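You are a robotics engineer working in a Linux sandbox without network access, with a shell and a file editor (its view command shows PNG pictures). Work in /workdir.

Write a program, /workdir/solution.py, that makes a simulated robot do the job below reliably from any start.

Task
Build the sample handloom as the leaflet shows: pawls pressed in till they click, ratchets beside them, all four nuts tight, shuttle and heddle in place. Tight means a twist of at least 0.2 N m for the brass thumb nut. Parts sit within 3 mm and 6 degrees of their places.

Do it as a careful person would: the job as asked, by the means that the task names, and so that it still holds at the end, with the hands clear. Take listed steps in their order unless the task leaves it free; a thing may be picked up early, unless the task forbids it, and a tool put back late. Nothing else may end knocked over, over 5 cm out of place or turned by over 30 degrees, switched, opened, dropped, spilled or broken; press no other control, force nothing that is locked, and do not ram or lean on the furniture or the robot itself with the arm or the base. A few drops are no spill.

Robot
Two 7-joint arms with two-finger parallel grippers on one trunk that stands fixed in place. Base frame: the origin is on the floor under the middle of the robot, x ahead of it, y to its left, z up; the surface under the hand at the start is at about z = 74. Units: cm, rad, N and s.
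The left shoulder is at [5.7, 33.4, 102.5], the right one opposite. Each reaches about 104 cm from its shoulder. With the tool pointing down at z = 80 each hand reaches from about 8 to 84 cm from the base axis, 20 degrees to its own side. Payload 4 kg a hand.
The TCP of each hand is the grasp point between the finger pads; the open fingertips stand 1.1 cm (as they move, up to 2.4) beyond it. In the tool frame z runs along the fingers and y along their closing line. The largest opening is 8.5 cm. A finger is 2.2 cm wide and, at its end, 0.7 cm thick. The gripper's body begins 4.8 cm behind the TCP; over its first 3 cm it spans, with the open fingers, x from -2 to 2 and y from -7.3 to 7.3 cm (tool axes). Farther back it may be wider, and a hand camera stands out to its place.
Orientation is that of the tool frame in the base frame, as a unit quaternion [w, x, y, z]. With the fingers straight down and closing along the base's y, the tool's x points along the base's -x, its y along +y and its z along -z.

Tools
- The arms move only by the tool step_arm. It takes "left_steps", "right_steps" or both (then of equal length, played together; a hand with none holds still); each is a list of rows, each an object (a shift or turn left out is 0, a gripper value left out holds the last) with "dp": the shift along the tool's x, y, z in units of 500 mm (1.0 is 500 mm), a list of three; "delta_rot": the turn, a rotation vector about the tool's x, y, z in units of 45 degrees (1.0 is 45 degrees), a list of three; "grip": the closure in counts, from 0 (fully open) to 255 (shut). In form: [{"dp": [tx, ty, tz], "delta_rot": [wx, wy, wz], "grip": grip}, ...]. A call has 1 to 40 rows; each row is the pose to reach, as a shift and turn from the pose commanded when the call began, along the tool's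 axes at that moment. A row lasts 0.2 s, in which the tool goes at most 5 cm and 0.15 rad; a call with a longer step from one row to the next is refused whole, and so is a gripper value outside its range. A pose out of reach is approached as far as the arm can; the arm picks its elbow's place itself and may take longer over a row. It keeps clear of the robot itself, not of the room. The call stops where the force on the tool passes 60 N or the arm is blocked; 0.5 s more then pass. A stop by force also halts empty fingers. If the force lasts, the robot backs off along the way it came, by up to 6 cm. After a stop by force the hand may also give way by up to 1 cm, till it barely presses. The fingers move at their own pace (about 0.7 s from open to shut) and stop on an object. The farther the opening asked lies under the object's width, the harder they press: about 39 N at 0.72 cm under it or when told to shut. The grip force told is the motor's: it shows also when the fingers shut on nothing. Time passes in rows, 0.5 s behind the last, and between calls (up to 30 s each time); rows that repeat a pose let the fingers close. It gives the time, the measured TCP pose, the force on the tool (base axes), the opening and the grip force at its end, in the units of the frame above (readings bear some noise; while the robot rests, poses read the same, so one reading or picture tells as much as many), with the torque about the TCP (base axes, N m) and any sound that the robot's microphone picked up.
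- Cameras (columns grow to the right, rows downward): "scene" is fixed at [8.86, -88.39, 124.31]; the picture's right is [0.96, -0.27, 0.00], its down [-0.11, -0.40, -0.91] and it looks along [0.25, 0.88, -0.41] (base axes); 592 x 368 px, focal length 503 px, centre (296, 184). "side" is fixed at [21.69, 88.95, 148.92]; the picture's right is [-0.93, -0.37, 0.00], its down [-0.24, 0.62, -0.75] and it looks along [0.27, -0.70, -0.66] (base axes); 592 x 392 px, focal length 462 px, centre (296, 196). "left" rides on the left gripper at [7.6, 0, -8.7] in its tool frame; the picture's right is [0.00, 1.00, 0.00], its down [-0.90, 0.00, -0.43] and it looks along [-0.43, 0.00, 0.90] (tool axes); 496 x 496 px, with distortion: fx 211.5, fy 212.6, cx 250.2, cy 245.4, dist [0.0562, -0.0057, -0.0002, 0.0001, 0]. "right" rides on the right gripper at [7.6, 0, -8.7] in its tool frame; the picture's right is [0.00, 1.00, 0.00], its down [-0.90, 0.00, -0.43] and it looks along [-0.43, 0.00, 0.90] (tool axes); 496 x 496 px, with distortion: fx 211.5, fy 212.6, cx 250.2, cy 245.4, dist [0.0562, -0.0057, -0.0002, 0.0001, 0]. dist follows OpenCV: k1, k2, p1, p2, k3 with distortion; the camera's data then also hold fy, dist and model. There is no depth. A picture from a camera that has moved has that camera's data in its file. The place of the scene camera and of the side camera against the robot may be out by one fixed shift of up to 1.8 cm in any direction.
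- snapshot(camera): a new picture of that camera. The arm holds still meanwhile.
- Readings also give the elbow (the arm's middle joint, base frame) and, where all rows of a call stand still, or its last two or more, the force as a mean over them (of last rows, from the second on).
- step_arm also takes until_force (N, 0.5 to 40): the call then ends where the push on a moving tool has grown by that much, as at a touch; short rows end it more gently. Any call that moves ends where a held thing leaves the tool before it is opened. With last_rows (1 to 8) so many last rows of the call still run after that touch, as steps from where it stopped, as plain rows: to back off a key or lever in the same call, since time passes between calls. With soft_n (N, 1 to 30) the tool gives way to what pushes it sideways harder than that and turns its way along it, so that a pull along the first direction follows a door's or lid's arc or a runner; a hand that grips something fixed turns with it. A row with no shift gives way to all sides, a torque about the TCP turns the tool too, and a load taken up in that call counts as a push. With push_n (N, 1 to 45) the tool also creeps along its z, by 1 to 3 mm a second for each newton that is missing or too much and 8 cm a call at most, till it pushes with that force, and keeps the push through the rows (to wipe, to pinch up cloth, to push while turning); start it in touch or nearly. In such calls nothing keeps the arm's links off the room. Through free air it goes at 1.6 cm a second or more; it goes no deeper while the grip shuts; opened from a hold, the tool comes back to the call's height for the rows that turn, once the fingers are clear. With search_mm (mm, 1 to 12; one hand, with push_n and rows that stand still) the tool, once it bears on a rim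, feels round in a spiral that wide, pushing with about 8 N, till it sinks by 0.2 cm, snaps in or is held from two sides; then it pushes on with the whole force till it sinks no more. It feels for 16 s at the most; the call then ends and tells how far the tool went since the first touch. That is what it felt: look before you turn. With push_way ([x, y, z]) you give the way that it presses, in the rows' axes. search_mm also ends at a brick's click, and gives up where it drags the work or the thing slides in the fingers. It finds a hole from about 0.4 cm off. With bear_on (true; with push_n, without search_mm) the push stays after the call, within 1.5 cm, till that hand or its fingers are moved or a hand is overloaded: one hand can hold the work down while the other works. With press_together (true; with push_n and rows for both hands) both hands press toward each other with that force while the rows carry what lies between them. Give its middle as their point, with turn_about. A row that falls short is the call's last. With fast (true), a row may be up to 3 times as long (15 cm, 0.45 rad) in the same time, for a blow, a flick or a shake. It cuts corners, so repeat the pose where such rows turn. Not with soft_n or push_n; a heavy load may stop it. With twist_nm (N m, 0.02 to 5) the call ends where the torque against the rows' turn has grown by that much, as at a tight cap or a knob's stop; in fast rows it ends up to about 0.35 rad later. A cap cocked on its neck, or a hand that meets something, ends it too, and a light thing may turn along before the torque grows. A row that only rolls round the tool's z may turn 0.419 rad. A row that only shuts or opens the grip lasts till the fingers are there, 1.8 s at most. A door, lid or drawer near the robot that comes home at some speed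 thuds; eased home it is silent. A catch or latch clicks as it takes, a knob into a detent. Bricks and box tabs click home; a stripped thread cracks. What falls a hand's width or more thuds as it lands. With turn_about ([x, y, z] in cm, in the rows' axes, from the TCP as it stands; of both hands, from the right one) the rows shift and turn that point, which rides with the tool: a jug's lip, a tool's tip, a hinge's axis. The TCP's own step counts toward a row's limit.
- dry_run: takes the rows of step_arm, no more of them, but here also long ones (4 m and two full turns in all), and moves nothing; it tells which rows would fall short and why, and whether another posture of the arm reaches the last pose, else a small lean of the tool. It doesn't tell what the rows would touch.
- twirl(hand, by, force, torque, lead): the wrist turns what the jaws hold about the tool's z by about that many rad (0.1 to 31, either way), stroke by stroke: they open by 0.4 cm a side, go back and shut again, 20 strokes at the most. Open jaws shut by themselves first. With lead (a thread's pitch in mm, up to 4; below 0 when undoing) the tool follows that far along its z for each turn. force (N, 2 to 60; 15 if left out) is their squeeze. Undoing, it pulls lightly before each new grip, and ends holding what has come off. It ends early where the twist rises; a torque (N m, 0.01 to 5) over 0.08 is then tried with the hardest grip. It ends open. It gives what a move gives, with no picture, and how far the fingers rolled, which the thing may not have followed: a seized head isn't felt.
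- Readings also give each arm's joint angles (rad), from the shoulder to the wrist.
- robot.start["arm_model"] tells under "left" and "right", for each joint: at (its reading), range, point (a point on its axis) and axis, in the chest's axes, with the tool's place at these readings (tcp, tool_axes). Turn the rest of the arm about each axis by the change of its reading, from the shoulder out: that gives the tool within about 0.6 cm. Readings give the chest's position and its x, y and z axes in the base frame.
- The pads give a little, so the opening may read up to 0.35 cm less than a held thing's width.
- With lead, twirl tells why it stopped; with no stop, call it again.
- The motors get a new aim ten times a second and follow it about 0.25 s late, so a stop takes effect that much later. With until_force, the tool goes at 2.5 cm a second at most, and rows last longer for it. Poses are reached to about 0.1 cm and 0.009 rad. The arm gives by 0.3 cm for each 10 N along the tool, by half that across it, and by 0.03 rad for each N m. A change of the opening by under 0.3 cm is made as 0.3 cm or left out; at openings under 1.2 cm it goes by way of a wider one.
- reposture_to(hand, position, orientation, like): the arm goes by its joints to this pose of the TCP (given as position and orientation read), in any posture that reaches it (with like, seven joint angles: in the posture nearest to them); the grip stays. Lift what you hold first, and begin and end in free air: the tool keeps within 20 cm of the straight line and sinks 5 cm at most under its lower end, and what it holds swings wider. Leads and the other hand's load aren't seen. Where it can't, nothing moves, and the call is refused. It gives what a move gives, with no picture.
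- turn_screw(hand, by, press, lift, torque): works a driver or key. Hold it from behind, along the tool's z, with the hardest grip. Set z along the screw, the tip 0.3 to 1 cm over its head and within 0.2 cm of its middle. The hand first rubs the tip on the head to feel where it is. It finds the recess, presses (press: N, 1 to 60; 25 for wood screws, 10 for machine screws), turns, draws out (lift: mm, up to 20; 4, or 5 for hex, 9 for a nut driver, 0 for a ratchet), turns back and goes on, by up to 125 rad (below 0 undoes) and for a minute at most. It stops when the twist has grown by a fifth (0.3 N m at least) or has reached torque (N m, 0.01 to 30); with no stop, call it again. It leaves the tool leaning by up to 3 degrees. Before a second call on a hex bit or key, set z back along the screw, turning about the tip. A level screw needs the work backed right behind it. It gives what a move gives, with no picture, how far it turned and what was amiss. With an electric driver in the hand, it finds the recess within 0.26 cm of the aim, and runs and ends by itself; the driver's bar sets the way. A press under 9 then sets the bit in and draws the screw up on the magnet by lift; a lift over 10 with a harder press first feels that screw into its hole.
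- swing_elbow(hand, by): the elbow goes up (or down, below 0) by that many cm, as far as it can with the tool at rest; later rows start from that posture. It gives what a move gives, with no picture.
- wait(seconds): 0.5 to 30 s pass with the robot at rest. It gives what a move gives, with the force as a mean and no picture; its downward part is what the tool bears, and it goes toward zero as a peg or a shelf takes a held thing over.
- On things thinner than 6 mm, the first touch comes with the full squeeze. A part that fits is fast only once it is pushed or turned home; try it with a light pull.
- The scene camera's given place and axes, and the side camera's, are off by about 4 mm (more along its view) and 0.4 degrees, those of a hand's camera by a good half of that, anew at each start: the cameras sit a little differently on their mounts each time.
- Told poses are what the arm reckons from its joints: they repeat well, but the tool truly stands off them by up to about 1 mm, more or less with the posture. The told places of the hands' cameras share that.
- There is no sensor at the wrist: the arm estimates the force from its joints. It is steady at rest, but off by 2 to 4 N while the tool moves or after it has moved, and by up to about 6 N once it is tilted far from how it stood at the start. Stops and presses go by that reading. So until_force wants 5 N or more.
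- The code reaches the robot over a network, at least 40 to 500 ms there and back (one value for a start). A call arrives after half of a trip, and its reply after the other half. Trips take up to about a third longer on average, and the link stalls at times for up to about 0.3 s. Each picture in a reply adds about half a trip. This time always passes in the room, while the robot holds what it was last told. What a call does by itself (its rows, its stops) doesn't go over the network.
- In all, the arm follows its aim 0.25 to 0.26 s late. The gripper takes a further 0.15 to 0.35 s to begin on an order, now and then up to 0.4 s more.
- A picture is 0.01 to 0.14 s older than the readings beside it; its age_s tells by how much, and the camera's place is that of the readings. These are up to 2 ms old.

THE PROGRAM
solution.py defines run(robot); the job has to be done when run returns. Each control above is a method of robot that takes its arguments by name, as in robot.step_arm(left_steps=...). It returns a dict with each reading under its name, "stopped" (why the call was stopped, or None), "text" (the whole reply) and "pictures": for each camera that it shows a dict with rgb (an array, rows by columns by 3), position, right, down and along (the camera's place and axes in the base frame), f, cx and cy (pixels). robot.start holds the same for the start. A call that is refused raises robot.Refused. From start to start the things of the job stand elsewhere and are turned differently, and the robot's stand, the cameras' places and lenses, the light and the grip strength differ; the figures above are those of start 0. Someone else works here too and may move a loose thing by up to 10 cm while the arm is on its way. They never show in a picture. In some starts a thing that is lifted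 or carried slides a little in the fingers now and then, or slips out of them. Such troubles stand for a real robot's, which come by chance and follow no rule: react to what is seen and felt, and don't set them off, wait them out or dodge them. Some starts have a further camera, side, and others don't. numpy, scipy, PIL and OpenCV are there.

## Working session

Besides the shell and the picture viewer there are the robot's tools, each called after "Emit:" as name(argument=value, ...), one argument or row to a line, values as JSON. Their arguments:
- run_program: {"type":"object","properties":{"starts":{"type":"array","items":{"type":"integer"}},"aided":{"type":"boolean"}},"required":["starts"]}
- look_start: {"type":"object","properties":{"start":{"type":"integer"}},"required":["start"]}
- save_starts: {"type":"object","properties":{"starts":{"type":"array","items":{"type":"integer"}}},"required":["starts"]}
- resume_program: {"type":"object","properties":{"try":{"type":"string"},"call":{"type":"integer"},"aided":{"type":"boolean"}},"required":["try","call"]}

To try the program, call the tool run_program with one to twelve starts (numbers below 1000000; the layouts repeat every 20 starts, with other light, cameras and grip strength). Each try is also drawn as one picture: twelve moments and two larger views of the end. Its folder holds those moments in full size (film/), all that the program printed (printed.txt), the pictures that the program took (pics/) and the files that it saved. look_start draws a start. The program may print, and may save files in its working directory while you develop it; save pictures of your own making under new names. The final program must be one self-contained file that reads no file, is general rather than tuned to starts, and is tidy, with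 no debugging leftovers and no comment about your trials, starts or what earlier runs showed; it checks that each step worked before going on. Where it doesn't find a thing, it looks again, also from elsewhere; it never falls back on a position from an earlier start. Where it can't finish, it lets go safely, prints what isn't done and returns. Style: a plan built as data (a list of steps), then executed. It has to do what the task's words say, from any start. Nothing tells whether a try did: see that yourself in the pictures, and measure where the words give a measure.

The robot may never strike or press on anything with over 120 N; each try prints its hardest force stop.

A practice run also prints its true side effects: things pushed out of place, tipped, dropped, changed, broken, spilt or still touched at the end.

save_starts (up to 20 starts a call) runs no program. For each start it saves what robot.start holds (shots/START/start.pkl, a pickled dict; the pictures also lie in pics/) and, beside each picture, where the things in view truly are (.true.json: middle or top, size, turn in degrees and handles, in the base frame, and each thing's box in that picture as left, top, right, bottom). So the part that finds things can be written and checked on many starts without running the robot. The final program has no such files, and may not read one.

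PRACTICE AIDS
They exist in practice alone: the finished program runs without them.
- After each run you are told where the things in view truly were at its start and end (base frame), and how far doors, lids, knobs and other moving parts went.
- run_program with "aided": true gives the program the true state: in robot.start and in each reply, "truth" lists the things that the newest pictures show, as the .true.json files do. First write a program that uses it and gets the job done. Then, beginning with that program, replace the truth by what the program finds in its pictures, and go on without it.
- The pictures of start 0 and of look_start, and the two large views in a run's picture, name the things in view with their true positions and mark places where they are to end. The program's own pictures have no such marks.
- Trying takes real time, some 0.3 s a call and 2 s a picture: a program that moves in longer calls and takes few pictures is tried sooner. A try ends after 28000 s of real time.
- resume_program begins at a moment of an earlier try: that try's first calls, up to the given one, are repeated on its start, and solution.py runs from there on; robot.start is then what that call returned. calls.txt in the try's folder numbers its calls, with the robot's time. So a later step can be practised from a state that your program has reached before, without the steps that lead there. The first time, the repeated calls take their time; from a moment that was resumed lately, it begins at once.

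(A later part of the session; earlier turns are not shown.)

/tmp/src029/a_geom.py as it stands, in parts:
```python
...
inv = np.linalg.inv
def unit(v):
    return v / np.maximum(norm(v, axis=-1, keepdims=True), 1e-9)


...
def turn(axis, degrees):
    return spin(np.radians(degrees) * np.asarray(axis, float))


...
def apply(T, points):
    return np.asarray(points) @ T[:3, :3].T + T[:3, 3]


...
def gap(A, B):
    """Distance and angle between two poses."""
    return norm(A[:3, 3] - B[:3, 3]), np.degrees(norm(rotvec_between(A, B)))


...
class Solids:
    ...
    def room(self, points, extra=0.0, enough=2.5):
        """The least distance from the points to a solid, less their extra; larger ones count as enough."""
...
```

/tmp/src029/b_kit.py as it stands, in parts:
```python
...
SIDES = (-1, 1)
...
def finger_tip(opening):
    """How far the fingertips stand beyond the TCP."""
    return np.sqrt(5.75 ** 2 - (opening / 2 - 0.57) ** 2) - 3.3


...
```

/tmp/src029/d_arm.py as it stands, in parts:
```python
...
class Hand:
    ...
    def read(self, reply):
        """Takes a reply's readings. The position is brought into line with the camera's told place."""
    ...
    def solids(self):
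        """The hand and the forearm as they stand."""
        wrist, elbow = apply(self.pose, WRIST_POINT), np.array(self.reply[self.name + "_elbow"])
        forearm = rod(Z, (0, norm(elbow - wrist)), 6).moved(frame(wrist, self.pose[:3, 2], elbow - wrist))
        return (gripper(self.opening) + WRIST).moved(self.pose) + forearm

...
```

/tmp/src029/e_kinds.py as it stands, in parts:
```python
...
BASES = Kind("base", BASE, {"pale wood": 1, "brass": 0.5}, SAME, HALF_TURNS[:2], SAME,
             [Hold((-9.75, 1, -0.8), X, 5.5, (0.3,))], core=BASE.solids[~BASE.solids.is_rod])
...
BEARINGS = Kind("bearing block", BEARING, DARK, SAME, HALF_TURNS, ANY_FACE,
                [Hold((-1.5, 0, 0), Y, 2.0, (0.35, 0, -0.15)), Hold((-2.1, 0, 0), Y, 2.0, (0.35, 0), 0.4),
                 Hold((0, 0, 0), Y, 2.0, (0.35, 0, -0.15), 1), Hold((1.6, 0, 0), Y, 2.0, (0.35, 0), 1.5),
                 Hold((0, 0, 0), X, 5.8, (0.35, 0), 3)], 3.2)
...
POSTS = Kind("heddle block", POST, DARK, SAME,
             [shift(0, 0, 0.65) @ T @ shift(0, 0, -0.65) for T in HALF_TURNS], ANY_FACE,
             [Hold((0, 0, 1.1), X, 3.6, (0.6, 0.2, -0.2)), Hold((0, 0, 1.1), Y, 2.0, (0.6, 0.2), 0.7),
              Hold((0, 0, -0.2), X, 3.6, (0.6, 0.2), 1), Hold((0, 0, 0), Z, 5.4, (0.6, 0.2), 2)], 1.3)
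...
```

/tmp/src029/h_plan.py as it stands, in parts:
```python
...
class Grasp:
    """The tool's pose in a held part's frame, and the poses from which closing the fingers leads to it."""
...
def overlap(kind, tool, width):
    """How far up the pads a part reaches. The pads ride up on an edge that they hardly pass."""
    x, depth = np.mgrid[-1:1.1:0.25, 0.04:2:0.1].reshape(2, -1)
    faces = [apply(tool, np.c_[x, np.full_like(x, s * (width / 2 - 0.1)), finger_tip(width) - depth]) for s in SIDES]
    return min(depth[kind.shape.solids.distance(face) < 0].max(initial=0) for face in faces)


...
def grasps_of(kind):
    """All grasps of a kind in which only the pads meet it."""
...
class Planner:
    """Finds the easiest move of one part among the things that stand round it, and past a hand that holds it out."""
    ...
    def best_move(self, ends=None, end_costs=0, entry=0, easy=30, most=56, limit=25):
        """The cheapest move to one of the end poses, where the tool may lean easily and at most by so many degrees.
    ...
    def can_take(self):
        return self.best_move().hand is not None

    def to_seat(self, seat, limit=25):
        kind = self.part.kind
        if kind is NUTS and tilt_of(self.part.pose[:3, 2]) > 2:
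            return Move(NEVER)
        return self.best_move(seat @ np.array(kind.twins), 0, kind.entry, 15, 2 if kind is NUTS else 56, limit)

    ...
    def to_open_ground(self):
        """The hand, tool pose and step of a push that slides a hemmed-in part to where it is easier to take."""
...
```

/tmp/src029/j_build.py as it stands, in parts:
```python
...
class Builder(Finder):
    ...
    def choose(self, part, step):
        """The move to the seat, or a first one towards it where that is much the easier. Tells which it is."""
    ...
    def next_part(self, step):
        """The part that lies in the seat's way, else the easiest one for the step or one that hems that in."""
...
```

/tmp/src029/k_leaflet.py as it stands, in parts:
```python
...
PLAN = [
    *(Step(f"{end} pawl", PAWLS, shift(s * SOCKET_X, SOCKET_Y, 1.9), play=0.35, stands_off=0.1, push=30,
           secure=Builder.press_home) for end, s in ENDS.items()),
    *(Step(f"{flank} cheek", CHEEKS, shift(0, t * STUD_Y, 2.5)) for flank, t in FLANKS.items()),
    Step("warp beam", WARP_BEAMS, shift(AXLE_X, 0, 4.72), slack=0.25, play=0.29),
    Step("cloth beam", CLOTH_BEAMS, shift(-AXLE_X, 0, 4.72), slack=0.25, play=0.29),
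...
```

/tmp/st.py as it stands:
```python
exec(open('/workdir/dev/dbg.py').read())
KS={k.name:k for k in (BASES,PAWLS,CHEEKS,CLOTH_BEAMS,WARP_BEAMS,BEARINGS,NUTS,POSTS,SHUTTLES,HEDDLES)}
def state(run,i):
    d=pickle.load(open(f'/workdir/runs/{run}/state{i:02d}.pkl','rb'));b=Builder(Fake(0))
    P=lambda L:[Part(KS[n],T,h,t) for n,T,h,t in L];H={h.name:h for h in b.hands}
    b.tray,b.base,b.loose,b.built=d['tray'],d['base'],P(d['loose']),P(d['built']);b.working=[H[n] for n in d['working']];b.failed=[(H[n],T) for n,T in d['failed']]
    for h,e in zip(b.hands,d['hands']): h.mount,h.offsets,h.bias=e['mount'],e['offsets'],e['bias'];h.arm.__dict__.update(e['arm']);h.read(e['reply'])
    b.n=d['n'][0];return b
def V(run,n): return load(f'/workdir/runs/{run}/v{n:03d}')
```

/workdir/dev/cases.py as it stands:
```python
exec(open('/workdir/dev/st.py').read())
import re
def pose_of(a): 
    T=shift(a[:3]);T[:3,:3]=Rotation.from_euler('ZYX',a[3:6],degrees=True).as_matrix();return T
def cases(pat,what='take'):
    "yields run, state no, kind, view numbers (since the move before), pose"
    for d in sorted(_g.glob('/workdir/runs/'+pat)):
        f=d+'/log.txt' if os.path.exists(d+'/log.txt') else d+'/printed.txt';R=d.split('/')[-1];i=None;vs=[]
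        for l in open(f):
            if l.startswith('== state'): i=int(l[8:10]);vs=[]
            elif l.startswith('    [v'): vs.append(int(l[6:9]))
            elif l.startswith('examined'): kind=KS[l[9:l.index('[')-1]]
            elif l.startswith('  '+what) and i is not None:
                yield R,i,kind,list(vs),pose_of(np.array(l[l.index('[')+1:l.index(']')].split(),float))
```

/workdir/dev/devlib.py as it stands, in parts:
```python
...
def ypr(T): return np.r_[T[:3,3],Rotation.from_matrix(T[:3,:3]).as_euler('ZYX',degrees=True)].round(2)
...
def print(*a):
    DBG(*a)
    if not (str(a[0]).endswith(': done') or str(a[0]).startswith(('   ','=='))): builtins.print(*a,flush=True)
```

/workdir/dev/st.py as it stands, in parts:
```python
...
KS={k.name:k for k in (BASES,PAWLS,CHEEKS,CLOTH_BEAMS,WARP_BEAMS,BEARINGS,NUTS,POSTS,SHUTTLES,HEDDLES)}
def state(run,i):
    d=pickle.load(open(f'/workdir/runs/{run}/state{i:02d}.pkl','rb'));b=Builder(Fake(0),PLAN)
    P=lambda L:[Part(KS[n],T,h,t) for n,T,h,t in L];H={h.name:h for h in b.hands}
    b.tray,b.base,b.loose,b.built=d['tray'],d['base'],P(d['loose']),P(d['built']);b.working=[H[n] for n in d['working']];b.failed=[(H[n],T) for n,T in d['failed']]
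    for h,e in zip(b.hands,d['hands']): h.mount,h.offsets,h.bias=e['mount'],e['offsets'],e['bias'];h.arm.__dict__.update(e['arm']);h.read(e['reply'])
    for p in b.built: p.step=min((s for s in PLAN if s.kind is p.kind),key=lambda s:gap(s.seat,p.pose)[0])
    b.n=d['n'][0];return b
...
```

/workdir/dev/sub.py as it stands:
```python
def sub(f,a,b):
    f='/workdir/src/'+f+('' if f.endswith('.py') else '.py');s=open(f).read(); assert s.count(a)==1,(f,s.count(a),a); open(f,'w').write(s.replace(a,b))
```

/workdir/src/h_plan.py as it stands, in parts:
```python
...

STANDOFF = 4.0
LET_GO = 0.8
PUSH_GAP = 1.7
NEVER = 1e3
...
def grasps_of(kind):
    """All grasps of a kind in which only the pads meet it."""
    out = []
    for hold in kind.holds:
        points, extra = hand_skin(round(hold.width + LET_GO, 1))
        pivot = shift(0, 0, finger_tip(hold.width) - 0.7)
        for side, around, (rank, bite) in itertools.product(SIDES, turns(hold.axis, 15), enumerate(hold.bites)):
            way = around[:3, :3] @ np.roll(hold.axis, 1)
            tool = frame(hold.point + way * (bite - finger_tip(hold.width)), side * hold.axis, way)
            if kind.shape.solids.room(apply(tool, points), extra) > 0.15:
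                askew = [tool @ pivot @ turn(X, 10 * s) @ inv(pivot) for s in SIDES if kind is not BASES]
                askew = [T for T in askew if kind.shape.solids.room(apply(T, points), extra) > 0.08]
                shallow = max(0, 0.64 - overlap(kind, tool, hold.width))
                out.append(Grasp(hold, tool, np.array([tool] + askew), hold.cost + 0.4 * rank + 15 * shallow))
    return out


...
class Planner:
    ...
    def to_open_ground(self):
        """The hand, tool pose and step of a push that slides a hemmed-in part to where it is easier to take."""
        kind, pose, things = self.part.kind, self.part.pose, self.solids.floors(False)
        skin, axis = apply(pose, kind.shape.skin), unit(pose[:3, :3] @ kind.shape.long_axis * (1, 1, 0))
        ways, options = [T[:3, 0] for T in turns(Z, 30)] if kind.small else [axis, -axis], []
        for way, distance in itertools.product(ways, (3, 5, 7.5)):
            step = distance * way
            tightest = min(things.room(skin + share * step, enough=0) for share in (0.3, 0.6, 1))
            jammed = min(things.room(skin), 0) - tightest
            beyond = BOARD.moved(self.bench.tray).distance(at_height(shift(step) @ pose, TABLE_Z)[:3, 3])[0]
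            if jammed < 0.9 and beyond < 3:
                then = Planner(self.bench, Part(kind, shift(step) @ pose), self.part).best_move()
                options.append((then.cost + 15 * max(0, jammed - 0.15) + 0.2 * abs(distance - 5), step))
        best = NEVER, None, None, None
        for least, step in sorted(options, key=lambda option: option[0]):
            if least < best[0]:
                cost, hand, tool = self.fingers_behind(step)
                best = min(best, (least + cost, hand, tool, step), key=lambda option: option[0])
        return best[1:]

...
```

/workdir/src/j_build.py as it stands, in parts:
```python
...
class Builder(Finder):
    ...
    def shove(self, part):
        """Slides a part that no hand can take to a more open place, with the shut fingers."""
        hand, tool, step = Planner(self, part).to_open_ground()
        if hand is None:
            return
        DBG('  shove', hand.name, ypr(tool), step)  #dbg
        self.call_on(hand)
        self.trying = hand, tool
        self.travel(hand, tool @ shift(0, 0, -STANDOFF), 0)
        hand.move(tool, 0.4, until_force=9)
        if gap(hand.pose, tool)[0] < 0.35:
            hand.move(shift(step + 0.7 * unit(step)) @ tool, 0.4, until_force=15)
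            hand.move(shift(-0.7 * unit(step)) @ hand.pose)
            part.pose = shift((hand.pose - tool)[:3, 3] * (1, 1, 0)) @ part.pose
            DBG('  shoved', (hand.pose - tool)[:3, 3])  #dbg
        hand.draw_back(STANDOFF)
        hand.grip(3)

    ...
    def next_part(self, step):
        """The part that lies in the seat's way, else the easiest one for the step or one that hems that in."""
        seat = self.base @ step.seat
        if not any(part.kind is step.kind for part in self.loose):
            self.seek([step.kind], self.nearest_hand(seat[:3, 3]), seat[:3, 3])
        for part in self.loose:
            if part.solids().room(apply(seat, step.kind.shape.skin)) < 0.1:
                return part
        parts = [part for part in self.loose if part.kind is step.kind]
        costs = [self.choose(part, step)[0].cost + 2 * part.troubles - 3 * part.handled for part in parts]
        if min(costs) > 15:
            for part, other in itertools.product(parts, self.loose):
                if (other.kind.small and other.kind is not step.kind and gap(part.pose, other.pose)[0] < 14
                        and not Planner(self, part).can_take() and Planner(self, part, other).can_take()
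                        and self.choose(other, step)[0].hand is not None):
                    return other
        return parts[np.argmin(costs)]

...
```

```bash
cd /workdir; cat dev/sub.py; grep -h "  held [35]\.[5-9]" runs/0[12]*/log.txt | awk '{print substr($2,1,3)}' | sort | uniq -c; grep -h "^move" runs/0[12]*/log.txt | grep -c " 7.20$\| 6.60$"; for f in runs/0[12]*/log.txt; do grep -A6 "^move.* \(7.20\|6.60\)$" $f | grep "^move\|held\|squarely\|blocked" | cut -c1-150 | sed "s|^|$(echo $f | cut -d/ -f2) |"; done | head -40
cat > /tmp/a.py <<'E'
exec(open('/workdir/dev/cases.py').read())
for k in KS.values():
    rows={}
    for g in grasps_of(k):
        if len(g.approaches)>1:
            o=overlap(k,g.tool,g.hold.width)
            rows.setdefault((g.hold.width,),[]).append(round(o-g.hold.width/2*0.174,2))
    for r,v in rows.items(): print(k.name,r,len(v),np.percentile(v,[0,10,25,50]).round(2),'below .4:',sum(np.array(v)<0.4),'below .33',sum(np.array(v)<0.33))
E
OMP_NUM_THREADS=1 python3 -W ignore /tmp/a.py
```

```text
def sub(f,a,b):
    f='/workdir/src/'+f+('' if f.endswith('.py') else '.py');s=open(f).read(); assert s.count(a)==1,(f,s.count(a),a); open(f,'w').write(s.replace(a,b))
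     39 3.5
    103 3.6
      1 3.7
      1 5.5
      6 5.7
     27 5.8
37
019_start40 move back right bearing block left True 3.08 [45.5 40.77 77.06 -89.77 -1.01 179.95] [53.49 -4.42 83.71 -89.7 0 -180] (0 0 0) 7.20
019_start40   held 5.80 [-0.03 -0.06 -0.04 -0.1 -0.12 -0.04] [0.4 -0.5 -1]
020_start45 move front right bearing block left True 3.55 [56.02 35.76 77.46 90.02 -4.87 179.49] [53.08 -8.64 84.06 88.12 0 -180] (0 0 0) 7.20
020_start45   held 5.80 [0.05 -0.02 0.01 -0.25 0.02 -0.07] [-0.8 -0.5 -1.6]
020_start56 move front right bearing block left True 3.53 [52.41 30.79 77.16 78.89 0.01 180] [52.66 -18.2 83.71 89.7 0 180] (0 0 0) 7.20
020_start56   held 5.79 [-0.02 -0.06 0.01 0.12 0.1 -0.07] [-0.1 -0.3 1]
020_start59 move front right bearing block left True 5.19 [39.31 41.69 76.37 77.63 35.86 -179.55] [35.25 -14.08 83.71 -90.89 0 -180] (0 0 0) 7.20
020_start59   held 5.80 [0.01 0 0.05 0.04 -0.03 0] [-2.5 -0.5 -1]
021_start64 move back right bearing block left True 5.79 [25.82 30.79 77.25 176.33 -15 180] [53.57 -13.5 83.99 -90.13 -15 180] (0 0 0) 7.20
021_start64   held 5.80 [0 0 0 -0.15 0.05 0.27] [0.4 1.2 2]
021_start64 move front right bearing block left True 5.94 [36.35 29.14 77.34 88.28 15 180] [35.51 -14.4 83.99 -90.32 15 -180] (0 0 0) 7.20
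021_start64   held 5.80 [0.04 -0.06 -0.03 0.23 0.12 0.22] [1.8 0.4 -0.5]
021_start67 move back right bearing block left True 3.10 [45.74 36.02 77.08 -89.52 -2.47 -179.81] [53.52 -9.9 83.71 -90.19 0 -180] (0 0 0) 7.20
021_start67   held 5.80 [-0.03 0 0.01 -0.19 0.12 -0.08] [0.6 -0.1 1.3]
021_start67 move front right bearing block left True 5.90 [26.5 41.44 77.47 152.42 -14.99 179.99] [35.38 -9.47 83.99 -90.38 -15 180] (0 0 0) 7.20
021_start67   held 5.80 [0.06 0 0.03 0.28 0.02 0.46] [-0.5 0.8 1.2]
021_start68 move front right bearing block left True 3.09 [63.58 32.2 77.06 97.77 0 180] [54.82 -13.22 83.71 90.94 0 -180] (0 0 0) 7.20
021_start68   held 5.80 [0.05 0.08 -0.04 -0.04 0.05 -0.41] [-0.5 0.7 3.8]
021_start69 move front right bearing block left True 5.22 [50.46 40.66 77.35 68.67 15 179.99] [40.48 -3.78 83.99 89.77 15 -180] (0 0 0) 6.60
021_start69   held 5.80 [-0.01 0.01 0 0.05 -0.17 -0.2] [1.7 1.1 2.4]
021_start73 move back right bearing block left True 4.28 [33.33 39.97 77.11 115.85 0 179.99] [58.67 -3.81 83.71 -90.01 0 -180] (0 0 0) 7.20
021_start73   held 5.80 [0.01 0.03 -0.01 0.32 0.16 -0.03] [1.3 0.8 0.5]
021_start78 move front right bearing block left True 4.08 [60.33 30.87 76.94 90 0 -180] [50.35 -14.27 83.71 -89.67 0 -180] (0 0 0) 7.20
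021_start78   held 5.80 [0.03 0.11 -0.1 0.1 0.17 0] [0.4 0.2 2.4]
025_start145 move front right bearing block left True 3.07 [56.05 35.98 77.1 90.31 0.01 180] [54.32 -8.9 83.71 91.09 0 180] (0 0 0) 7.20
025_start145   held 5.80 [-0.01 0 -0.07 -0.06 -0.16 -0.16] [-1.9 -0.1 2.7]
025_start146 move back right bearing block left True 3.20 [52.79 37.17 77.06 -60.14 0 180] [58.2 -9.23 83.71 -89.83 0 -180] (0 0 0) 7.20
025_start146   blocked [0.07 0.02 -0.6 0.08 0.01 -0.26] [2.1 -0.5 1.8]
025_start146 move front right bearing block left True 3.73 [52.78 37.13 76.96 120.04 0 180] [40.21 -9.37 83.71 -89.95 0 180] (0 0 0) 7.20
025_start146   held 5.80 [-0.01 0 0.01 -0.17 0.33 -0.34] [1.5 1 0.3]
025_start151 move front right bearing block left True 5.60 [47.16 30.46 77.65 -90.16 0 -170] [34.96 -14.46 84.36 -91.19 0 -180] (0 0 0) 7.20
025_start154 move front right bearing block left True 5.14 [31.03 29.84 77.66 146.62 0 180] [40.71 -8.93 84.36 -89.63 0 -180] (0 0 0) 7.20
025_start154   held 5.80 [-0.01 0.04 -0.04 -0.11 0.25 -0.04] [0.9 0.2 1.7]
025_start156 move front right bearing block right True 5.85 [55.21 10.07 77.62 74.47 0 180] [52.89 -17.32 84.36 89.93 0 180] (0 0 0) 6.60
025_start156   held 5.81 [0.01 -0.01 0.04 0.1 0.07 0.09] [1 -1.2 1.7]
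025_start159 move front right bearing block left True 5.15 [39.31 41.89 76.38 77.06 34.99 178.03] [35.9 -14.33 83.71 -89.34 0 -180] (0 0 0) 7.20
025_start159   held 5.80 [0 0 -0.05 0.06 -0.14 0.05] [-0.5 1.2 -1.8]
025_start161 move back right bearing block left True 6.03 [26.5 30.64 77.63 -128.05 -15 -180] [53.23 -14.08 84.28 -90.58 -15 180] (0 0 0) 7.20
025_start161   held 5.80 [-0.04 -0.03 -0.07 0 0.37 0.06] [0 2.4 -1.6]
025_start161 move front right bearing block left True 4.87 [45.41 30.45 77.28 -100.73 -15 -179.99] [35.28 -13.84 83.99 -90.85 -15 180] (0 0 0) 7.20
pawl (1.2,) 234 [0.04 0.57 0.84 1.34] below .4: 20 below .33 4
cheek (2.0,) 26 [1.07 1.37 1.57 1.77] below .4: 0 below .33 0
cheek (5.0,) 184 [0.31 0.51 0.61 1.01] below .4: 10 below .33 10
cloth beam (3.05,) 144 [0.77 1.07 1.14 1.42] below .4: 0 below .33 0
warp beam (3.05,) 144 [0.77 1.07 1.14 1.42] below .4: 0 below .33 0
bearing block (2.0,) 366 [0.37 0.67 0.77 1.17] below .4: 10 below .33 0
bearing block (5.8,) 96 [0.14 0.34 0.54 0.64] below .4: 12 below .33 4
thumb nut (2.56,) 192 [0.12 0.32 0.42 0.72] below .4: 26 below .33 26
heddle block (3.6,) 202 [0.43 1.03 1.23 1.53] below .4: 0 below .33 0
heddle block (2.0,) 40 [1.57 1.77 1.77 1.77] below .4: 0 below .33 0
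heddle block (5.4,) 96 [0.17 0.47 0.82 0.87] below .4: 4 below .33 4
shuttle (2.6,) 224 [0.21 0.51 0.51 0.81] below .4: 16 below .33 16
shuttle (1.25,) 26 [0.83 0.83 1.13 1.53] below .4: 0 below .33 0
heddle (1.2,) 20 [1.24 1.24 1.54 1.54] below .4: 0 below .33 0
heddle (1.4,) 4 [0.22 0.22 0.22 0.22] below .4: 4 below .33 4
```

```bash
cd /workdir; cat > /tmp/e.py <<'E'
exec(open('/workdir/dev/sub.py').read())
sub('h_plan','''                askew = [tool @ pivot @ turn(X, 10 * s) @ inv(pivot) for s in SIDES if kind is not BASES]
                askew = [T for T in askew if kind.shape.solids.room(apply(T, points), extra) > 0.08]
                shallow = max(0, 0.64 - overlap(kind, tool, hold.width))
                out.append(Grasp(hold, tool, np.array([tool] + askew), hold.cost + 0.4 * rank + 15 * shallow))
''','''                depth = overlap(kind, tool, hold.width)
                both_catch = kind is not BASES and depth - hold.width / 2 * np.sin(np.radians(ASKEW)) > 0.3
                askew = [tool @ pivot @ turn(X, ASKEW * s) @ inv(pivot) for s in SIDES if both_catch]
                askew = [T for T in askew if kind.shape.solids.room(apply(T, points), extra) > 0.08]
                cost = hold.cost + 0.4 * rank + 15 * max(0, 0.64 - depth)
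                out.append(Grasp(hold, tool, np.array([tool] + askew), cost))
''')
sub('h_plan','STANDOFF = 4.0\n','STANDOFF = 4.0\nASKEW = 10\n')
sub('h_plan','''            tightest = min(things.room(skin + share * step, enough=0) for share in (0.3, 0.6, 1))
''','''            tightest = min(things.room(skin + gone * way, enough=0) for gone in np.arange(distance, 0, -1.5))
''')
sub('h_plan','''            if jammed < 0.9 and beyond < 3:''','''            if jammed < (0.3 if kind.small else 0.9) and beyond < 3:''')
sub('j_build','0.7 * unit(step)) @ tool, 0.4, until_force=15)','0.7 * unit(step)) @ tool, 0.4, until_force=9)')
E
python3 /tmp/e.py; cat > /tmp/a.py <<'E'
exec(open('/workdir/dev/cases.py').read())
for R,i in (('025_start151',9),):
    b=state(R,i)
    step=PLAN[i]
    t=time.process_time();p=b.next_part(step);print('next',p.kind.name,ypr(inv(b.tray)@p.pose),time.process_time()-t)
    m,d=b.choose(p,step);print(m.cost,d,m.hand and (m.hand.name,m.grasp.hold,ypr(inv(b.tray)@m.end)))
    for p in b.loose:
        if p.kind is BEARINGS:
            m,d=b.choose(p,step);print('  move',m.cost,d,m.hand and (m.grasp.hold,ypr(inv(b.tray)@m.start@m.approach)))
            hand,tool,st=Planner(b,p).to_open_ground()
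            print('  shove',hand and hand.name,tool is not None and ypr(inv(b.tray)@tool),st)
E
OMP_NUM_THREADS=1 python3 -W ignore /tmp/a.py; nproc
```

```text
next heddle block [   5.16   40.79    1.06 -141.18   -0.01    0.02] 2.540251559
0.3177402464506441 False ('left', Hold(point=(0, 0, 1.1), axis=array([1., 0., 0.]), width=3.6, bites=(0.6, 0.2, -0.2), cost=0.0), array([  -6. ,   38. ,    1.1, -150. ,    0. ,    0. ]))
  move 1000.0 False None
  shove left [  0.67  37.32   1.15  30.02   0.   160.  ] [ 1.5   -2.598  0.   ]
2
```

```bash
cd /workdir; cat > /tmp/a.py <<'E'
exec(open('/workdir/dev/cases.py').read())
for R,i in (('025_start151',9),):
    b=state(R,i);step=PLAN[i];p=[p for p in b.loose if p.kind is BEARINGS][0]
    for o in list(b.loose):
        if o.kind is POSTS:
            m=Planner(b,p,o).to_seat(b.base@step.seat);h=m.grasp and m.grasp.hold
            print(ypr(inv(b.tray)@o.pose),m.cost,Planner(b,p,o).best_move().cost,h and (h.point,h.width,m.opening,ypr(inv(b.tray)@m.start@m.approach),finger_tip(h.width)-apply(inv(m.grasp.tool),h.point)[2]))
            m=b.choose(o,step)[0];print('   aside',m.cost,ypr(inv(b.tray)@m.end))
E
OMP_NUM_THREADS=1 python3 -W ignore /tmp/a.py
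```

```text
[   5.16   40.79    1.06 -141.18   -0.01    0.02] 14.375020102111417 7.020186666458853 ((0, 0, 0), 5.8, 7.199999999999999, array([   3.04,   34.48,    0.44,  -89.86,  -45.  , -179.99]), np.float64(0.0))
   aside 0.3177402464506441 [  -6.    38.     1.1 -150.     0.     0. ]
[ 9.97 33.7   1.24 -0.05  0.01 -0.01] 3.1678587972029275 3.1505426534368626 ((0, 0, 0), 5.8, 7.199999999999999, array([   3.04,   33.1 ,    0.67,  -89.85,   -0.  , -179.99]), np.float64(0.3500000000000001))
   aside 0.3258455259353614 [-6.  38.   1.1  0.   0.   0. ]
```

```bash
cd /workdir; diff -r /tmp/src029 src; cat > /tmp/e.py <<'E'
exec(open('/workdir/dev/sub.py').read())
sub('j_build','''            for part, other in itertools.product(parts, self.loose):
                if (other.kind.small and other.kind is not step.kind and gap(part.pose, other.pose)[0] < 14
                        and not Planner(self, part).can_take() and Planner(self, part, other).can_take()
                        and self.choose(other, step)[0].hand is not None):
                    return other
''','''            hemmed_in = [part for part in parts if not Planner(self, part).can_take()]
            freed = [(Planner(self, part, other).best_move(), other) for part in hemmed_in for other in self.loose
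                     if other.kind.small and other.kind is not step.kind and gap(part.pose, other.pose)[0] < 14]
            for move, other in sorted(freed, key=lambda option: option[0].cost):
                if move.hand is not None and self.choose(other, step)[0].hand is not None:
                    return other
''')
E
python3 /tmp/e.py; cat > /tmp/a.py <<'E'
exec(open('/workdir/dev/cases.py').read())
b=state('025_start151',9);step=PLAN[9]
p=b.next_part(step);print('next',p.kind.name,ypr(inv(b.tray)@p.pose))
m,d=b.choose(p,step);print(m.cost,d,m.hand and (m.hand.name,m.grasp.hold,ypr(inv(b.tray)@m.end)))
E
OMP_NUM_THREADS=1 python3 -W ignore /tmp/a.py; cat dev/final.sh dev/mk.sh
```

```text
diff -r /tmp/src029/h_plan.py src/h_plan.py
5a6
> ASKEW = 10
38c39,41
<                 askew = [tool @ pivot @ turn(X, 10 * s) @ inv(pivot) for s in SIDES if kind is not BASES]
---
>                 depth = overlap(kind, tool, hold.width)
>                 both_catch = kind is not BASES and depth - hold.width / 2 * np.sin(np.radians(ASKEW)) > 0.3
>                 askew = [tool @ pivot @ turn(X, ASKEW * s) @ inv(pivot) for s in SIDES if both_catch]
40,41c43,44
<                 shallow = max(0, 0.64 - overlap(kind, tool, hold.width))
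<                 out.append(Grasp(hold, tool, np.array([tool] + askew), hold.cost + 0.4 * rank + 15 * shallow))
---
>                 cost = hold.cost + 0.4 * rank + 15 * max(0, 0.64 - depth)
>                 out.append(Grasp(hold, tool, np.array([tool] + askew), cost))
276c279
<             tightest = min(things.room(skin + share * step, enough=0) for share in (0.3, 0.6, 1))
---
>             tightest = min(things.room(skin + gone * way, enough=0) for gone in np.arange(distance, 0, -1.5))
279c282
<             if jammed < 0.9 and beyond < 3:
---
>             if jammed < (0.3 if kind.small else 0.9) and beyond < 3:
diff -r /tmp/src029/j_build.py src/j_build.py
246c246
<             hand.move(shift(step + 0.7 * unit(step)) @ tool, 0.4, until_force=15)
---
>             hand.move(shift(step + 0.7 * unit(step)) @ tool, 0.4, until_force=9)
next heddle block [ 9.97 33.7   1.24 -0.05  0.01 -0.01]
0.3258455259353614 False ('left', Hold(point=(0, 0, 1.1), axis=array([1., 0., 0.]), width=3.6, bites=(0.6, 0.2, -0.2), cost=0.0), array([-6. , 38. ,  1.1,  0. ,  0. ,  0. ]))
#!/bin/bash
cd /workdir; cat src/[a-y]_*.py | grep -v '#dbg$' > solution.py; python3 -m py_compile solution.py
#!/bin/bash
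# mk.sh experiment.py : library + dev helpers + experiment -> solution.py
cd /workdir; cat src/[a-y]_*.py dev/devlib.py "$@" > solution.py; python3 -m py_compile solution.py
```

```bash
cd /workdir; (OMP_NUM_THREADS=1 python3 -W ignore dev/t_sim.py 0 1 2 3 4 5 6 7 8 9 > /tmp/s1.txt 2>&1 &  OMP_NUM_THREADS=1 python3 -W ignore dev/t_sim.py 10 11 12 13 14 15 16 17 18 19 > /tmp/s2.txt 2>&1; wait); cat /tmp/s1.txt /tmp/s2.txt | cut -c1-420
```

```text
0 [44.5  7.3] t1588 cpu30 {'rep': 0, 'pic': 179, 'short': 0} bp:R0.1 fp:R0.1 lc:R0.4 rc:L1.9 wb:L0.6 cb:L0.6 blbb:L2.0 flbb:L2.7 brbb:L3.1 frbb:L*10.6 frbb:L1.2 bln:R0.4 fln:R0.1 brn:R0.6 frn:R2.8 lhb:L2.2 rhb:L*16.9 rhb:R8.7 s:R0.6 h:L0.6 []
1 [44.5 -2.7] t1603 cpu35 {'rep': 2, 'pic': 179, 'short': 0} bp:L0.1 fp:R0.5 lc:R0.2 rc:R1.9 wb:R0.6 cb:R0.6 blbb:L1.0 flbb:L0.8 brbb:L*6.1 brbb:L1.2 frbb:L4.8 bln:R0.0 fln:R0.7 brn:R0.8 frn:R*5.6 frn:R0.1 lhb:L0.5 rhb:L0.3 s:R0.6 h:L0.6 []
2 [64.5  7.3] t1628 cpu16 {'rep': 0, 'pic': 178, 'short': 0} shift[-2.7 -1.5] 69.5 bp:R0.1 fp:R0.1 lc:L0.2 rc:L1.9 wb:L1.5 cb:R0.6 blbb:L0.1 flbb:L0.2 brbb:L2.5 frbb:L1.3 bln:R*3.7 bln:L0.1 fln:R0.8 brn:R0.4 frn:R0.1 lhb:L0.9 rhb:L3.3 s:R0.6 h:L0.6 []
3 [49.5  2.3] t1489 cpu12 {'rep': 0, 'pic': 169, 'short': 0} bp:L0.1 fp:L0.1 lc:L0.2 rc:L1.9 wb:L0.6 cb:L0.8 blbb:L0.6 flbb:L0.2 brbb:L1.6 frbb:L2.6 bln:R0.4 fln:R0.0 brn:R0.4 frn:R1.3 lhb:L0.5 rhb:L0.2 s:R0.6 h:L0.6 []
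4 [44.5 -2.7] t1551 cpu28 {'rep': 1, 'pic': 174, 'short': 0} bp:L0.1 fp:R0.5 lc:R0.2 rc:R1.9 wb:R0.6 cb:R0.6 blbb:L2.5 flbb:L3.2 brbb:L5.8 frbb:L*0.6 frbb:L5.9 bln:R0.0 fln:R0.0 brn:R0.1 frn:R0.6 lhb:L0.7 rhb:L0.6 s:R0.6 h:L0.6 []
5 [64.5  2.3] t1681 cpu28 {'rep': 0, 'pic': 184, 'short': 0} bp:R0.2 fp:R0.1 lc:L0.1 rc:L3.6 wb:L2.3 cb:R0.6 blbb:L0.3 flbb:L0.3 brbb:L3.4 frbb:L3.1 bln:R*3.2 bln:L0.3 fln:R0.6 brn:R0.8 frn:R0.4 lhb:L1.7 rhb:L*21.6 rhb:L*17.4 rhb:R0.1 s:R0.6 h:L0.6 []
6 [49.5  2.3] t1560 cpu22 {'rep': 1, 'pic': 174, 'short': 0} bp:L0.1 fp:L0.1 lc:L0.2 rc:L1.9 wb:L0.6 cb:L0.8 blbb:L0.4 flbb:L1.6 brbb:L3.0 frbb:L*6.8 frbb:L1.5 bln:R0.5 fln:R0.0 brn:R0.0 frn:R0.1 lhb:L0.9 rhb:L2.2 s:R0.6 h:L0.6 []
7 [44.5  2.3] t1515 cpu22 {'rep': 2, 'pic': 169, 'short': 0} bp:L0.1 fp:L0.1 lc:L0.2 rc:L1.9 wb:L0.6 cb:R0.6 blbb:L1.1 flbb:L2.6 brbb:L3.1 frbb:L4.3 bln:R0.0 fln:R0.5 brn:R1.5 frn:R2.8 lhb:L0.1 rhb:L0.9 s:R0.6 h:L0.6 []
8 [64.5 -2.7] t1662 cpu23 {'rep': 0, 'pic': 173, 'short': 0} bp:R0.1 fp:R0.1 lc:L0.1 rc:L3.7 wb:R1.3 cb:R0.6 blbb:L0.8 flbb:L0.8 brbb:R3.2 frbb:L2.2 bln:R*3.7 bln:L0.8 fln:R0.0 brn:R0.3 frn:R0.1 lhb:L0.1 rhb:L3.6 s:R0.6 h:L1.9 []
9 [49.5  7.3] t1566 cpu34 {'rep': 3, 'pic': 174, 'short': 9} bp:L0.1 fp:L0.1 lc:L0.2 rc:L1.9 wb:L0.6 cb:L0.6 blbb:L0.1 flbb:L0.5 brbb:L5.7 frbb:L5.2 bln:R*2.9 bln:L0.0 fln:R0.1 brn:R0.1 frn:R0.5 lhb:L0.1 rhb:L0.4 s:R0.6 h:L0.6 []
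10 [64.5  2.3] t1607 cpu27 {'rep': 0, 'pic': 174, 'short': 0} bp:R0.2 fp:R0.1 lc:L0.2 rc:L3.6 wb:L2.3 cb:R0.6 blbb:L0.4 flbb:L0.5 brbb:L3.5 frbb:L3.1 bln:R*3.2 bln:L0.3 fln:R0.6 brn:R0.8 frn:R0.4 lhb:L0.8 rhb:L2.2 s:R0.6 h:L0.6 []
11 [44.5 -2.7] t1540 cpu16 {'rep': 1, 'pic': 174, 'short': 0} bp:L0.1 fp:R0.5 lc:R0.1 rc:R1.9 wb:R0.6 cb:R0.6 blbb:L0.4 flbb:L0.7 brbb:L2.5 frbb:L*0.2 frbb:L3.3 bln:R0.0 fln:R0.0 brn:R0.2 frn:R0.7 lhb:L0.2 rhb:L0.2 s:R0.6 h:L0.6 []
12 [59.5  2.3] t1649 cpu20 {'rep': 0, 'pic': 179, 'short': 0} bp:R0.1 fp:R0.1 lc:L0.2 rc:L1.9 wb:L1.3 cb:R0.6 blbb:L0.1 flbb:L0.6 brbb:R1.2 frbb:L2.0 bln:R*2.9 bln:L0.0 fln:R0.0 brn:R0.1 frn:R2.2 lhb:L0.1 rhb:L*19.8 rhb:R8.9 s:R0.6 h:L0.6 []
13 [49.5  7.3] t1549 cpu17 {'rep': 0, 'pic': 174, 'short': 0} bp:L0.1 fp:L0.1 lc:L0.2 rc:L1.9 wb:L0.6 cb:L0.6 blbb:L0.1 flbb:L1.0 brbb:L2.8 frbb:L4.0 bln:R*3.0 bln:L0.0 fln:R0.1 brn:R0.5 frn:R1.5 lhb:L0.7 rhb:L0.6 s:R0.6 h:L0.6 []
14 [49.5  2.3] t1505 cpu13 {'rep': 1, 'pic': 169, 'short': 0} bp:L0.1 fp:L0.1 lc:L0.2 rc:L3.2 wb:L0.6 cb:L0.8 blbb:L1.2 flbb:L0.5 brbb:L2.4 frbb:L3.8 bln:R0.4 fln:R0.0 brn:R0.1 frn:R0.1 lhb:L0.2 rhb:L0.2 s:R0.6 h:L0.6 []
15 [64.5 12.3] t1745 cpu27 {'rep': 3, 'pic': 188, 'short': 0} shift[-2.7  2.5] 70.6 bp:L0.7 fp:L0.1 lc:L0.2 rc:L1.9 wb:L0.9 cb:R0.6 blbb:L0.3 flbb:L0.8 brbb:L2.5 frbb:L4.1 bln:R*2.9 bln:L0.0 fln:R*3.0 fln:L0.0 brn:R*3.5 brn:L0.7 frn:R0.0 lhb:L1.8 rhb:L3.9 s:R1.4 h:L0.6 []
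16 [64.5 -7.7] t1680 cpu31 {'rep': 1, 'pic': 183, 'short': 1} shift[-2.7  1.5] 69.5 bp:R0.1 fp:R0.1 lc:L0.1 rc:L3.8 wb:R1.1 cb:R0.6 blbb:L0.4 flbb:L0.2 brbb:L*4.4 brbb:R1.5 frbb:L2.2 bln:R*3.3 bln:L0.4 fln:R0.0 brn:R0.1 frn:R0.4 lhb:L1.4 rhb:L4.5 s:R0.6 h:L1.2 []
17 [59.5  2.3] t1639 cpu28 {'rep': 0, 'pic': 179, 'short': 0} bp:R0.1 fp:R0.1 lc:L0.2 rc:L1.9 wb:L1.3 cb:R0.6 blbb:L0.2 flbb:L0.1 brbb:L*4.5 brbb:R1.6 frbb:L3.0 bln:R*2.9 bln:L0.0 fln:R0.0 brn:R0.1 frn:R0.4 lhb:L0.1 rhb:L0.7 s:R0.6 h:L0.6 []
18 [59.5 -2.7] t1653 cpu29 {'rep': 2, 'pic': 179, 'short': 0} bp:R0.1 fp:R0.1 lc:L0.1 rc:R3.0 wb:R0.9 cb:R0.6 blbb:L0.2 flbb:L0.7 brbb:L5.8 frbb:L3.9 bln:R*2.9 bln:L0.0 fln:R0.0 brn:R0.1 frn:R0.1 lhb:L0.1 rhb:L*21.4 rhb:R11.6 s:R0.6 h:L0.6 []
19 [44.5 -2.7] t1582 cpu24 {'rep': 2, 'pic': 174, 'short': 0} bp:L0.1 fp:R0.5 lc:R0.1 rc:R1.9 wb:R0.6 cb:R0.6 blbb:L0.6 flbb:L1.2 brbb:L1.6 frbb:L2.1 bln:R0.0 fln:R0.4 brn:R1.5 frn:R1.5 lhb:L0.2 rhb:L*19.3 rhb:R10.4 s:R0.6 h:L0.6 []
```

```bash
cd /workdir; ls runs/029_start217 runs/029_start217/film; ls runs/*.png 2>/dev/null | tail -3; cat dev/final_off.py; cat dev/log.py
```

```text
runs/029_start217:
calls.txt
film
film.png
pics
printed.txt
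solution.py

runs/029_start217/film:
00_0s.png
01_81s.png
02_131s.png
03_213s.png
04_295s.png
05_456s.png
06_639s.png
07_922s.png
08_1098s.png
09_1474s.png
10_1772s.png
11_2185s.png
"true offsets of all parts from their seats at the end of aided runs (base frame from the built parts), with the last audit"
exec(open('/workdir/dev/cases.py').read())
import sys
for d in sorted(_g.glob('/workdir/runs/'+sys.argv[1])):
    R=d.split('/')[-1]
    n=max(int(f[-7:-4]) for f in _g.glob(f'{d}/v*.pkl'))
    t=V(R,n).d['truth'];P=lambda s:np.array(sorted([e['centre'] for e in t if s in e['name']],key=lambda c:(round(c[1]/10),c[0])))
    ck,pw,nu,po=P('cheek'),P('pawl'),P('nut'),P('heddle block')
    c=ck.mean(0)
    A=[(0,-11.5),(0,11.5)];B=list(ck[:,:2])
    for p in pw: A.append((np.sign(p[0]-c[0])*7.06,-14.15));B.append(p[:2])
    for p in nu: A.append((np.sign(p[0]-c[0])*7.2,np.sign(p[1]-c[1])*11.5));B.append(p[:2])
    A,B=np.array(A)@(1,1j),np.array(B)@(1,1j)
    r=np.vdot(A-A.mean(),B-B.mean());r/=abs(r);o=B.mean()-r*A.mean()
    loc=lambda p:(complex(*p[:2])-o)/r
    f=lambda z:'(%+.2f %+.2f)'%(z.real,z.imag)
    L=open(d+'/log.txt').read().split('\n')
    last=lambda k:[l for l in L if l.startswith('  confirm '+k)][-1].split('[')[2].split(']')[0]
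    print(R[-3:],'warp',f(loc(P('warp')[0])-(10-1.71j)),last('warp'),'| cloth',f(loc(P('cloth')[0])-(-10-1.71j)),last('cloth'),'| sh',f(loc(P('shuttle')[0])+3.8),'hed',f(loc(P('rigid')[0])),
      'bear',' '.join('%+.2f'%(abs(loc(p).real)-8.9) for p in P('bearing')))
_n=[0,0];_G={}
_look=Hand.look
def look(s):
    v=_look(s);_n[0]+=1;b=_G.get('b');keep(v,'v%03d'%_n[0],tool=s.pose,hand=s.name,opening=s.opening,truth=_G.get('truth'),base=b and b.base,held=b and b.held and (b.held.kind.name,b.held.pose));print('    [v%03d c%d]'%(_n[0],_n[1]));return v
Hand.look=look
class Counted:
    def __init__(s,r): s.r=r;s.start=r.start;s.Refused=r.Refused
    def __getattr__(s,k):
        f=getattr(s.r,k)
        def g(**a):
            _n[1]+=1;rep=f(**a);_G['truth']=rep.get('truth')
            if 'heard' in rep['text'] or rep.get('stopped') and not ('until_force' in a or 'push_n' in a or k=='twirl') or 'short' in rep['text']: print('    !c%d'%_n[1],k,brief(rep)[:260])
            return rep
        return g
_K={k.name:k for k in (BASES,PAWLS,CHEEKS,CLOTH_BEAMS,WARP_BEAMS,BEARINGS,NUTS,POSTS,SHUTTLES,HEDDLES)}
def _dump(b,i):
    _G['b']=b
    P=lambda L:[(p.kind.name,p.pose,p.handled,p.troubles) for p in L]
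    pickle.dump(dict(i=i,n=list(_n),tray=b.tray,base=b.base,loose=P(b.loose),built=P(b.built),working=[h.name for h in b.working],
        failed=[(h.name,T) for h,T in b.failed],hands=[dict(mount=h.mount,offsets=h.offsets,bias=h.bias,arm=h.arm.__dict__,reply={k:v for k,v in h.reply.items() if k not in('pictures','arm_model','truth')}) for h in b.hands]),open('state%02d.pkl'%i,'wb'))
    print('== state%02d at call %d'%(i,_n[1]))
def _restore(b,d):
    P=lambda L:[Part(_K[n],T,h,t) for n,T,h,t in L];H={h.name:h for h in b.hands}
    b.tray,b.base,b.loose,b.built=d['tray'],d['base'],P(d['loose']),P(d['built'])
    for p in b.built: p.step=min((s for s in PLAN if s.kind is p.kind),key=lambda s:gap(s.seat,p.pose)[0]);b.to_do.remove(p.step)
    b.working=[H[n] for n in d['working']];b.failed=[(H[n],T) for n,T in d['failed']]
    for h,e in zip(b.hands,d['hands']): h.mount,h.offsets,h.bias=e['mount'],e['offsets'],e['bias'];h.arm.__dict__.update(e['arm']);h.read(e['reply'])
_install=Builder.install
def install(s,step):
    i=PLAN.index(step)
    while i in _G.setdefault('seen',set()): i+=20
    _G['seen'].add(i);_dump(s,i);return _install(s,step)
Builder.install=install
_run=run
RESUME=None
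def run(robot):
    if RESUME:
        d=pickle.load(open(RESUME,'rb'));_n[:]=d['n'];c=Counted(robot);c.start=pickle.load(open('/workdir/shots/0/start.pkl','rb'))
        Builder.survey=lambda s:_restore(s,d);Builder.draw_base_near=lambda s:None
        return _run(c)
    _run(Counted(robot))
```

View /workdir/runs/029_start217/film.png

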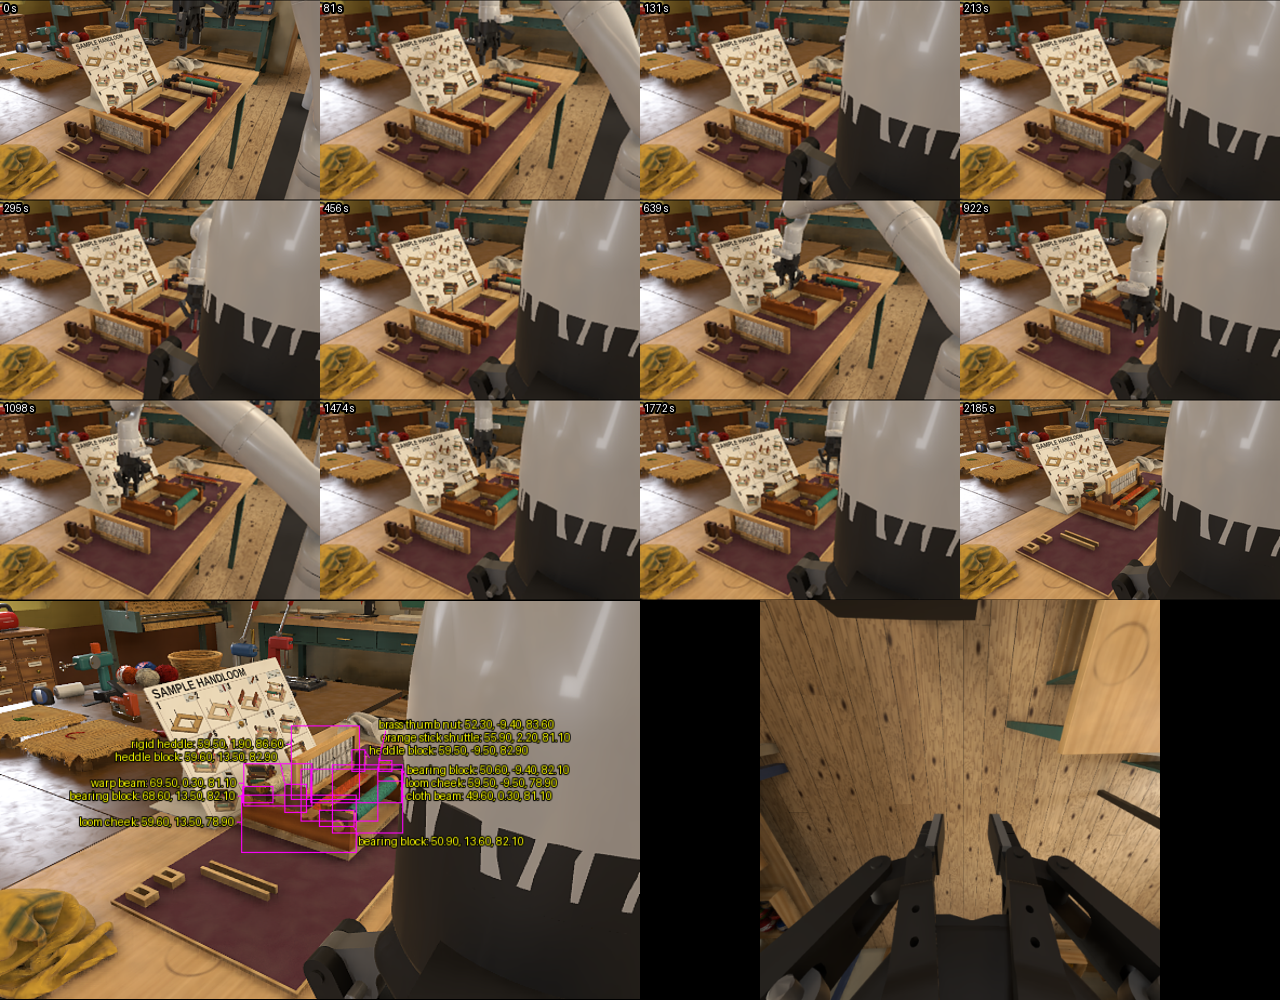

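```bash
cd /workdir; dev/final.sh; awk 'length>120' solution.py | wc -l; grep -c "DBG\|#dbg" solution.py; wc -l solution.py; python3 -m pyflakes solution.py 2>&1 | head; rm -rf /tmp/src030; cp -r src /tmp/src030; cp solution.py dev/solution_030.py; df -h /workdir | tail -1
```

```text
0
0
2437 solution.py
python3.13: No module named pyflakes
/dev/vda        252G   14G   68G  18% /
```

Emit:
run_program(
  starts=[231],
)

```text
start 231: the program ran to its end; ended at 2297 s after 770 calls; force stops 0; side effects: none; picture: runs/030_start231/film.png
truly, at the start (base frame, cm): loom cheek middle [44.5, 15.0, 77.3], turned -90.0 degrees; heddle block middle [54.5, 31.0, 77.7], turned 90.0 degrees; loom cheek middle [44.5, 20.2, 77.3], turned -90.0 degrees; heddle block middle [49.7, 38.1, 77.5], turned -51.0 degrees; warp beam middle [41.2, -23.9, 77.2], turned -90.0 degrees; cloth beam middle [41.2, -31.6, 77.2], turned -90.0 degrees; bearing block middle [34.4, 34.2, 75.5], turned 140.0 degrees; bearing block middle [23.8, 18.2, 75.5], turned 55.0 degrees; bearing block middle [47.6, 30.4, 75.5], turned 90.0 degrees; bearing block middle [41.2, 39.2, 75.5], turned -147.0 degrees; rigid heddle middle [44.5, 25.5, 79.2], turned 0.0 degrees; orange stick shuttle middle [44.5, -38.5, 76.2], turned 0.0 degrees; ratchet pawl middle [27.5, -9.5, 78.0], turned -90.0 degrees; ratchet pawl middle [27.5, -15.5, 78.0], turned -90.0 degrees; brass thumb nut middle [37.0, -45.0, 75.6], turned -90.0 degrees; brass thumb nut middle [43.0, -45.0, 75.6], turned -90.0 degrees
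truly, at the end (base frame, cm): loom cheek middle [44.6, 8.6, 78.9], turned -90.0 degrees; heddle block middle [44.5, 8.6, 82.9], turned 90.0 degrees; loom cheek middle [44.5, -14.3, 78.9], turned -90.0 degrees; heddle block middle [44.6, -14.4, 82.9], turned -90.0 degrees; warp beam middle [54.6, -4.5, 81.1], turned -180.0 degrees; cloth beam middle [34.5, -4.6, 81.1], turned 180.0 degrees; bearing block middle [35.6, 8.5, 82.1], turned 90.0 degrees; bearing block middle [53.4, -14.3, 82.1], turned -90.0 degrees; bearing block middle [35.7, -14.4, 82.1], turned 90.0 degrees; bearing block middle [53.5, 8.6, 82.1], turned -90.0 degrees; rigid heddle middle [44.6, -2.9, 86.6], turned -90.0 degrees; orange stick shuttle middle [40.7, -2.9, 81.1], turned 91.0 degrees; ratchet pawl middle [51.6, -17.0, 78.3], turned 0.0 degrees; ratchet pawl middle [37.5, -17.0, 78.3], turned -89.0 degrees; brass thumb nut middle [37.3, -14.4, 83.6], turned -94.0 degrees; brass thumb nut middle [37.3, 8.6, 83.6], turned -109.0 degrees
back pawl: done
front pawl: done
left cheek: done
right cheek: done
warp beam: done
cloth beam: done
back left bearing block: done
front left bearing block: done
back right bearing block: done
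front right bearing block: no hand can take the bearing block as it lies
front right bearing block: no hand can take the bearing block as it lies
front right bearing block: no hand can take the bearing block as it lies
front right bearing block: no hand can take the bearing block as it lies
front right bearing block: no hand can take the bearing block as it lies
front right bearing block: done
back left nut: done
front left nut: done
back right nut: done
front right nut: done
left heddle block: done
right heddle block: done
shuttle: done
heddle: done
```

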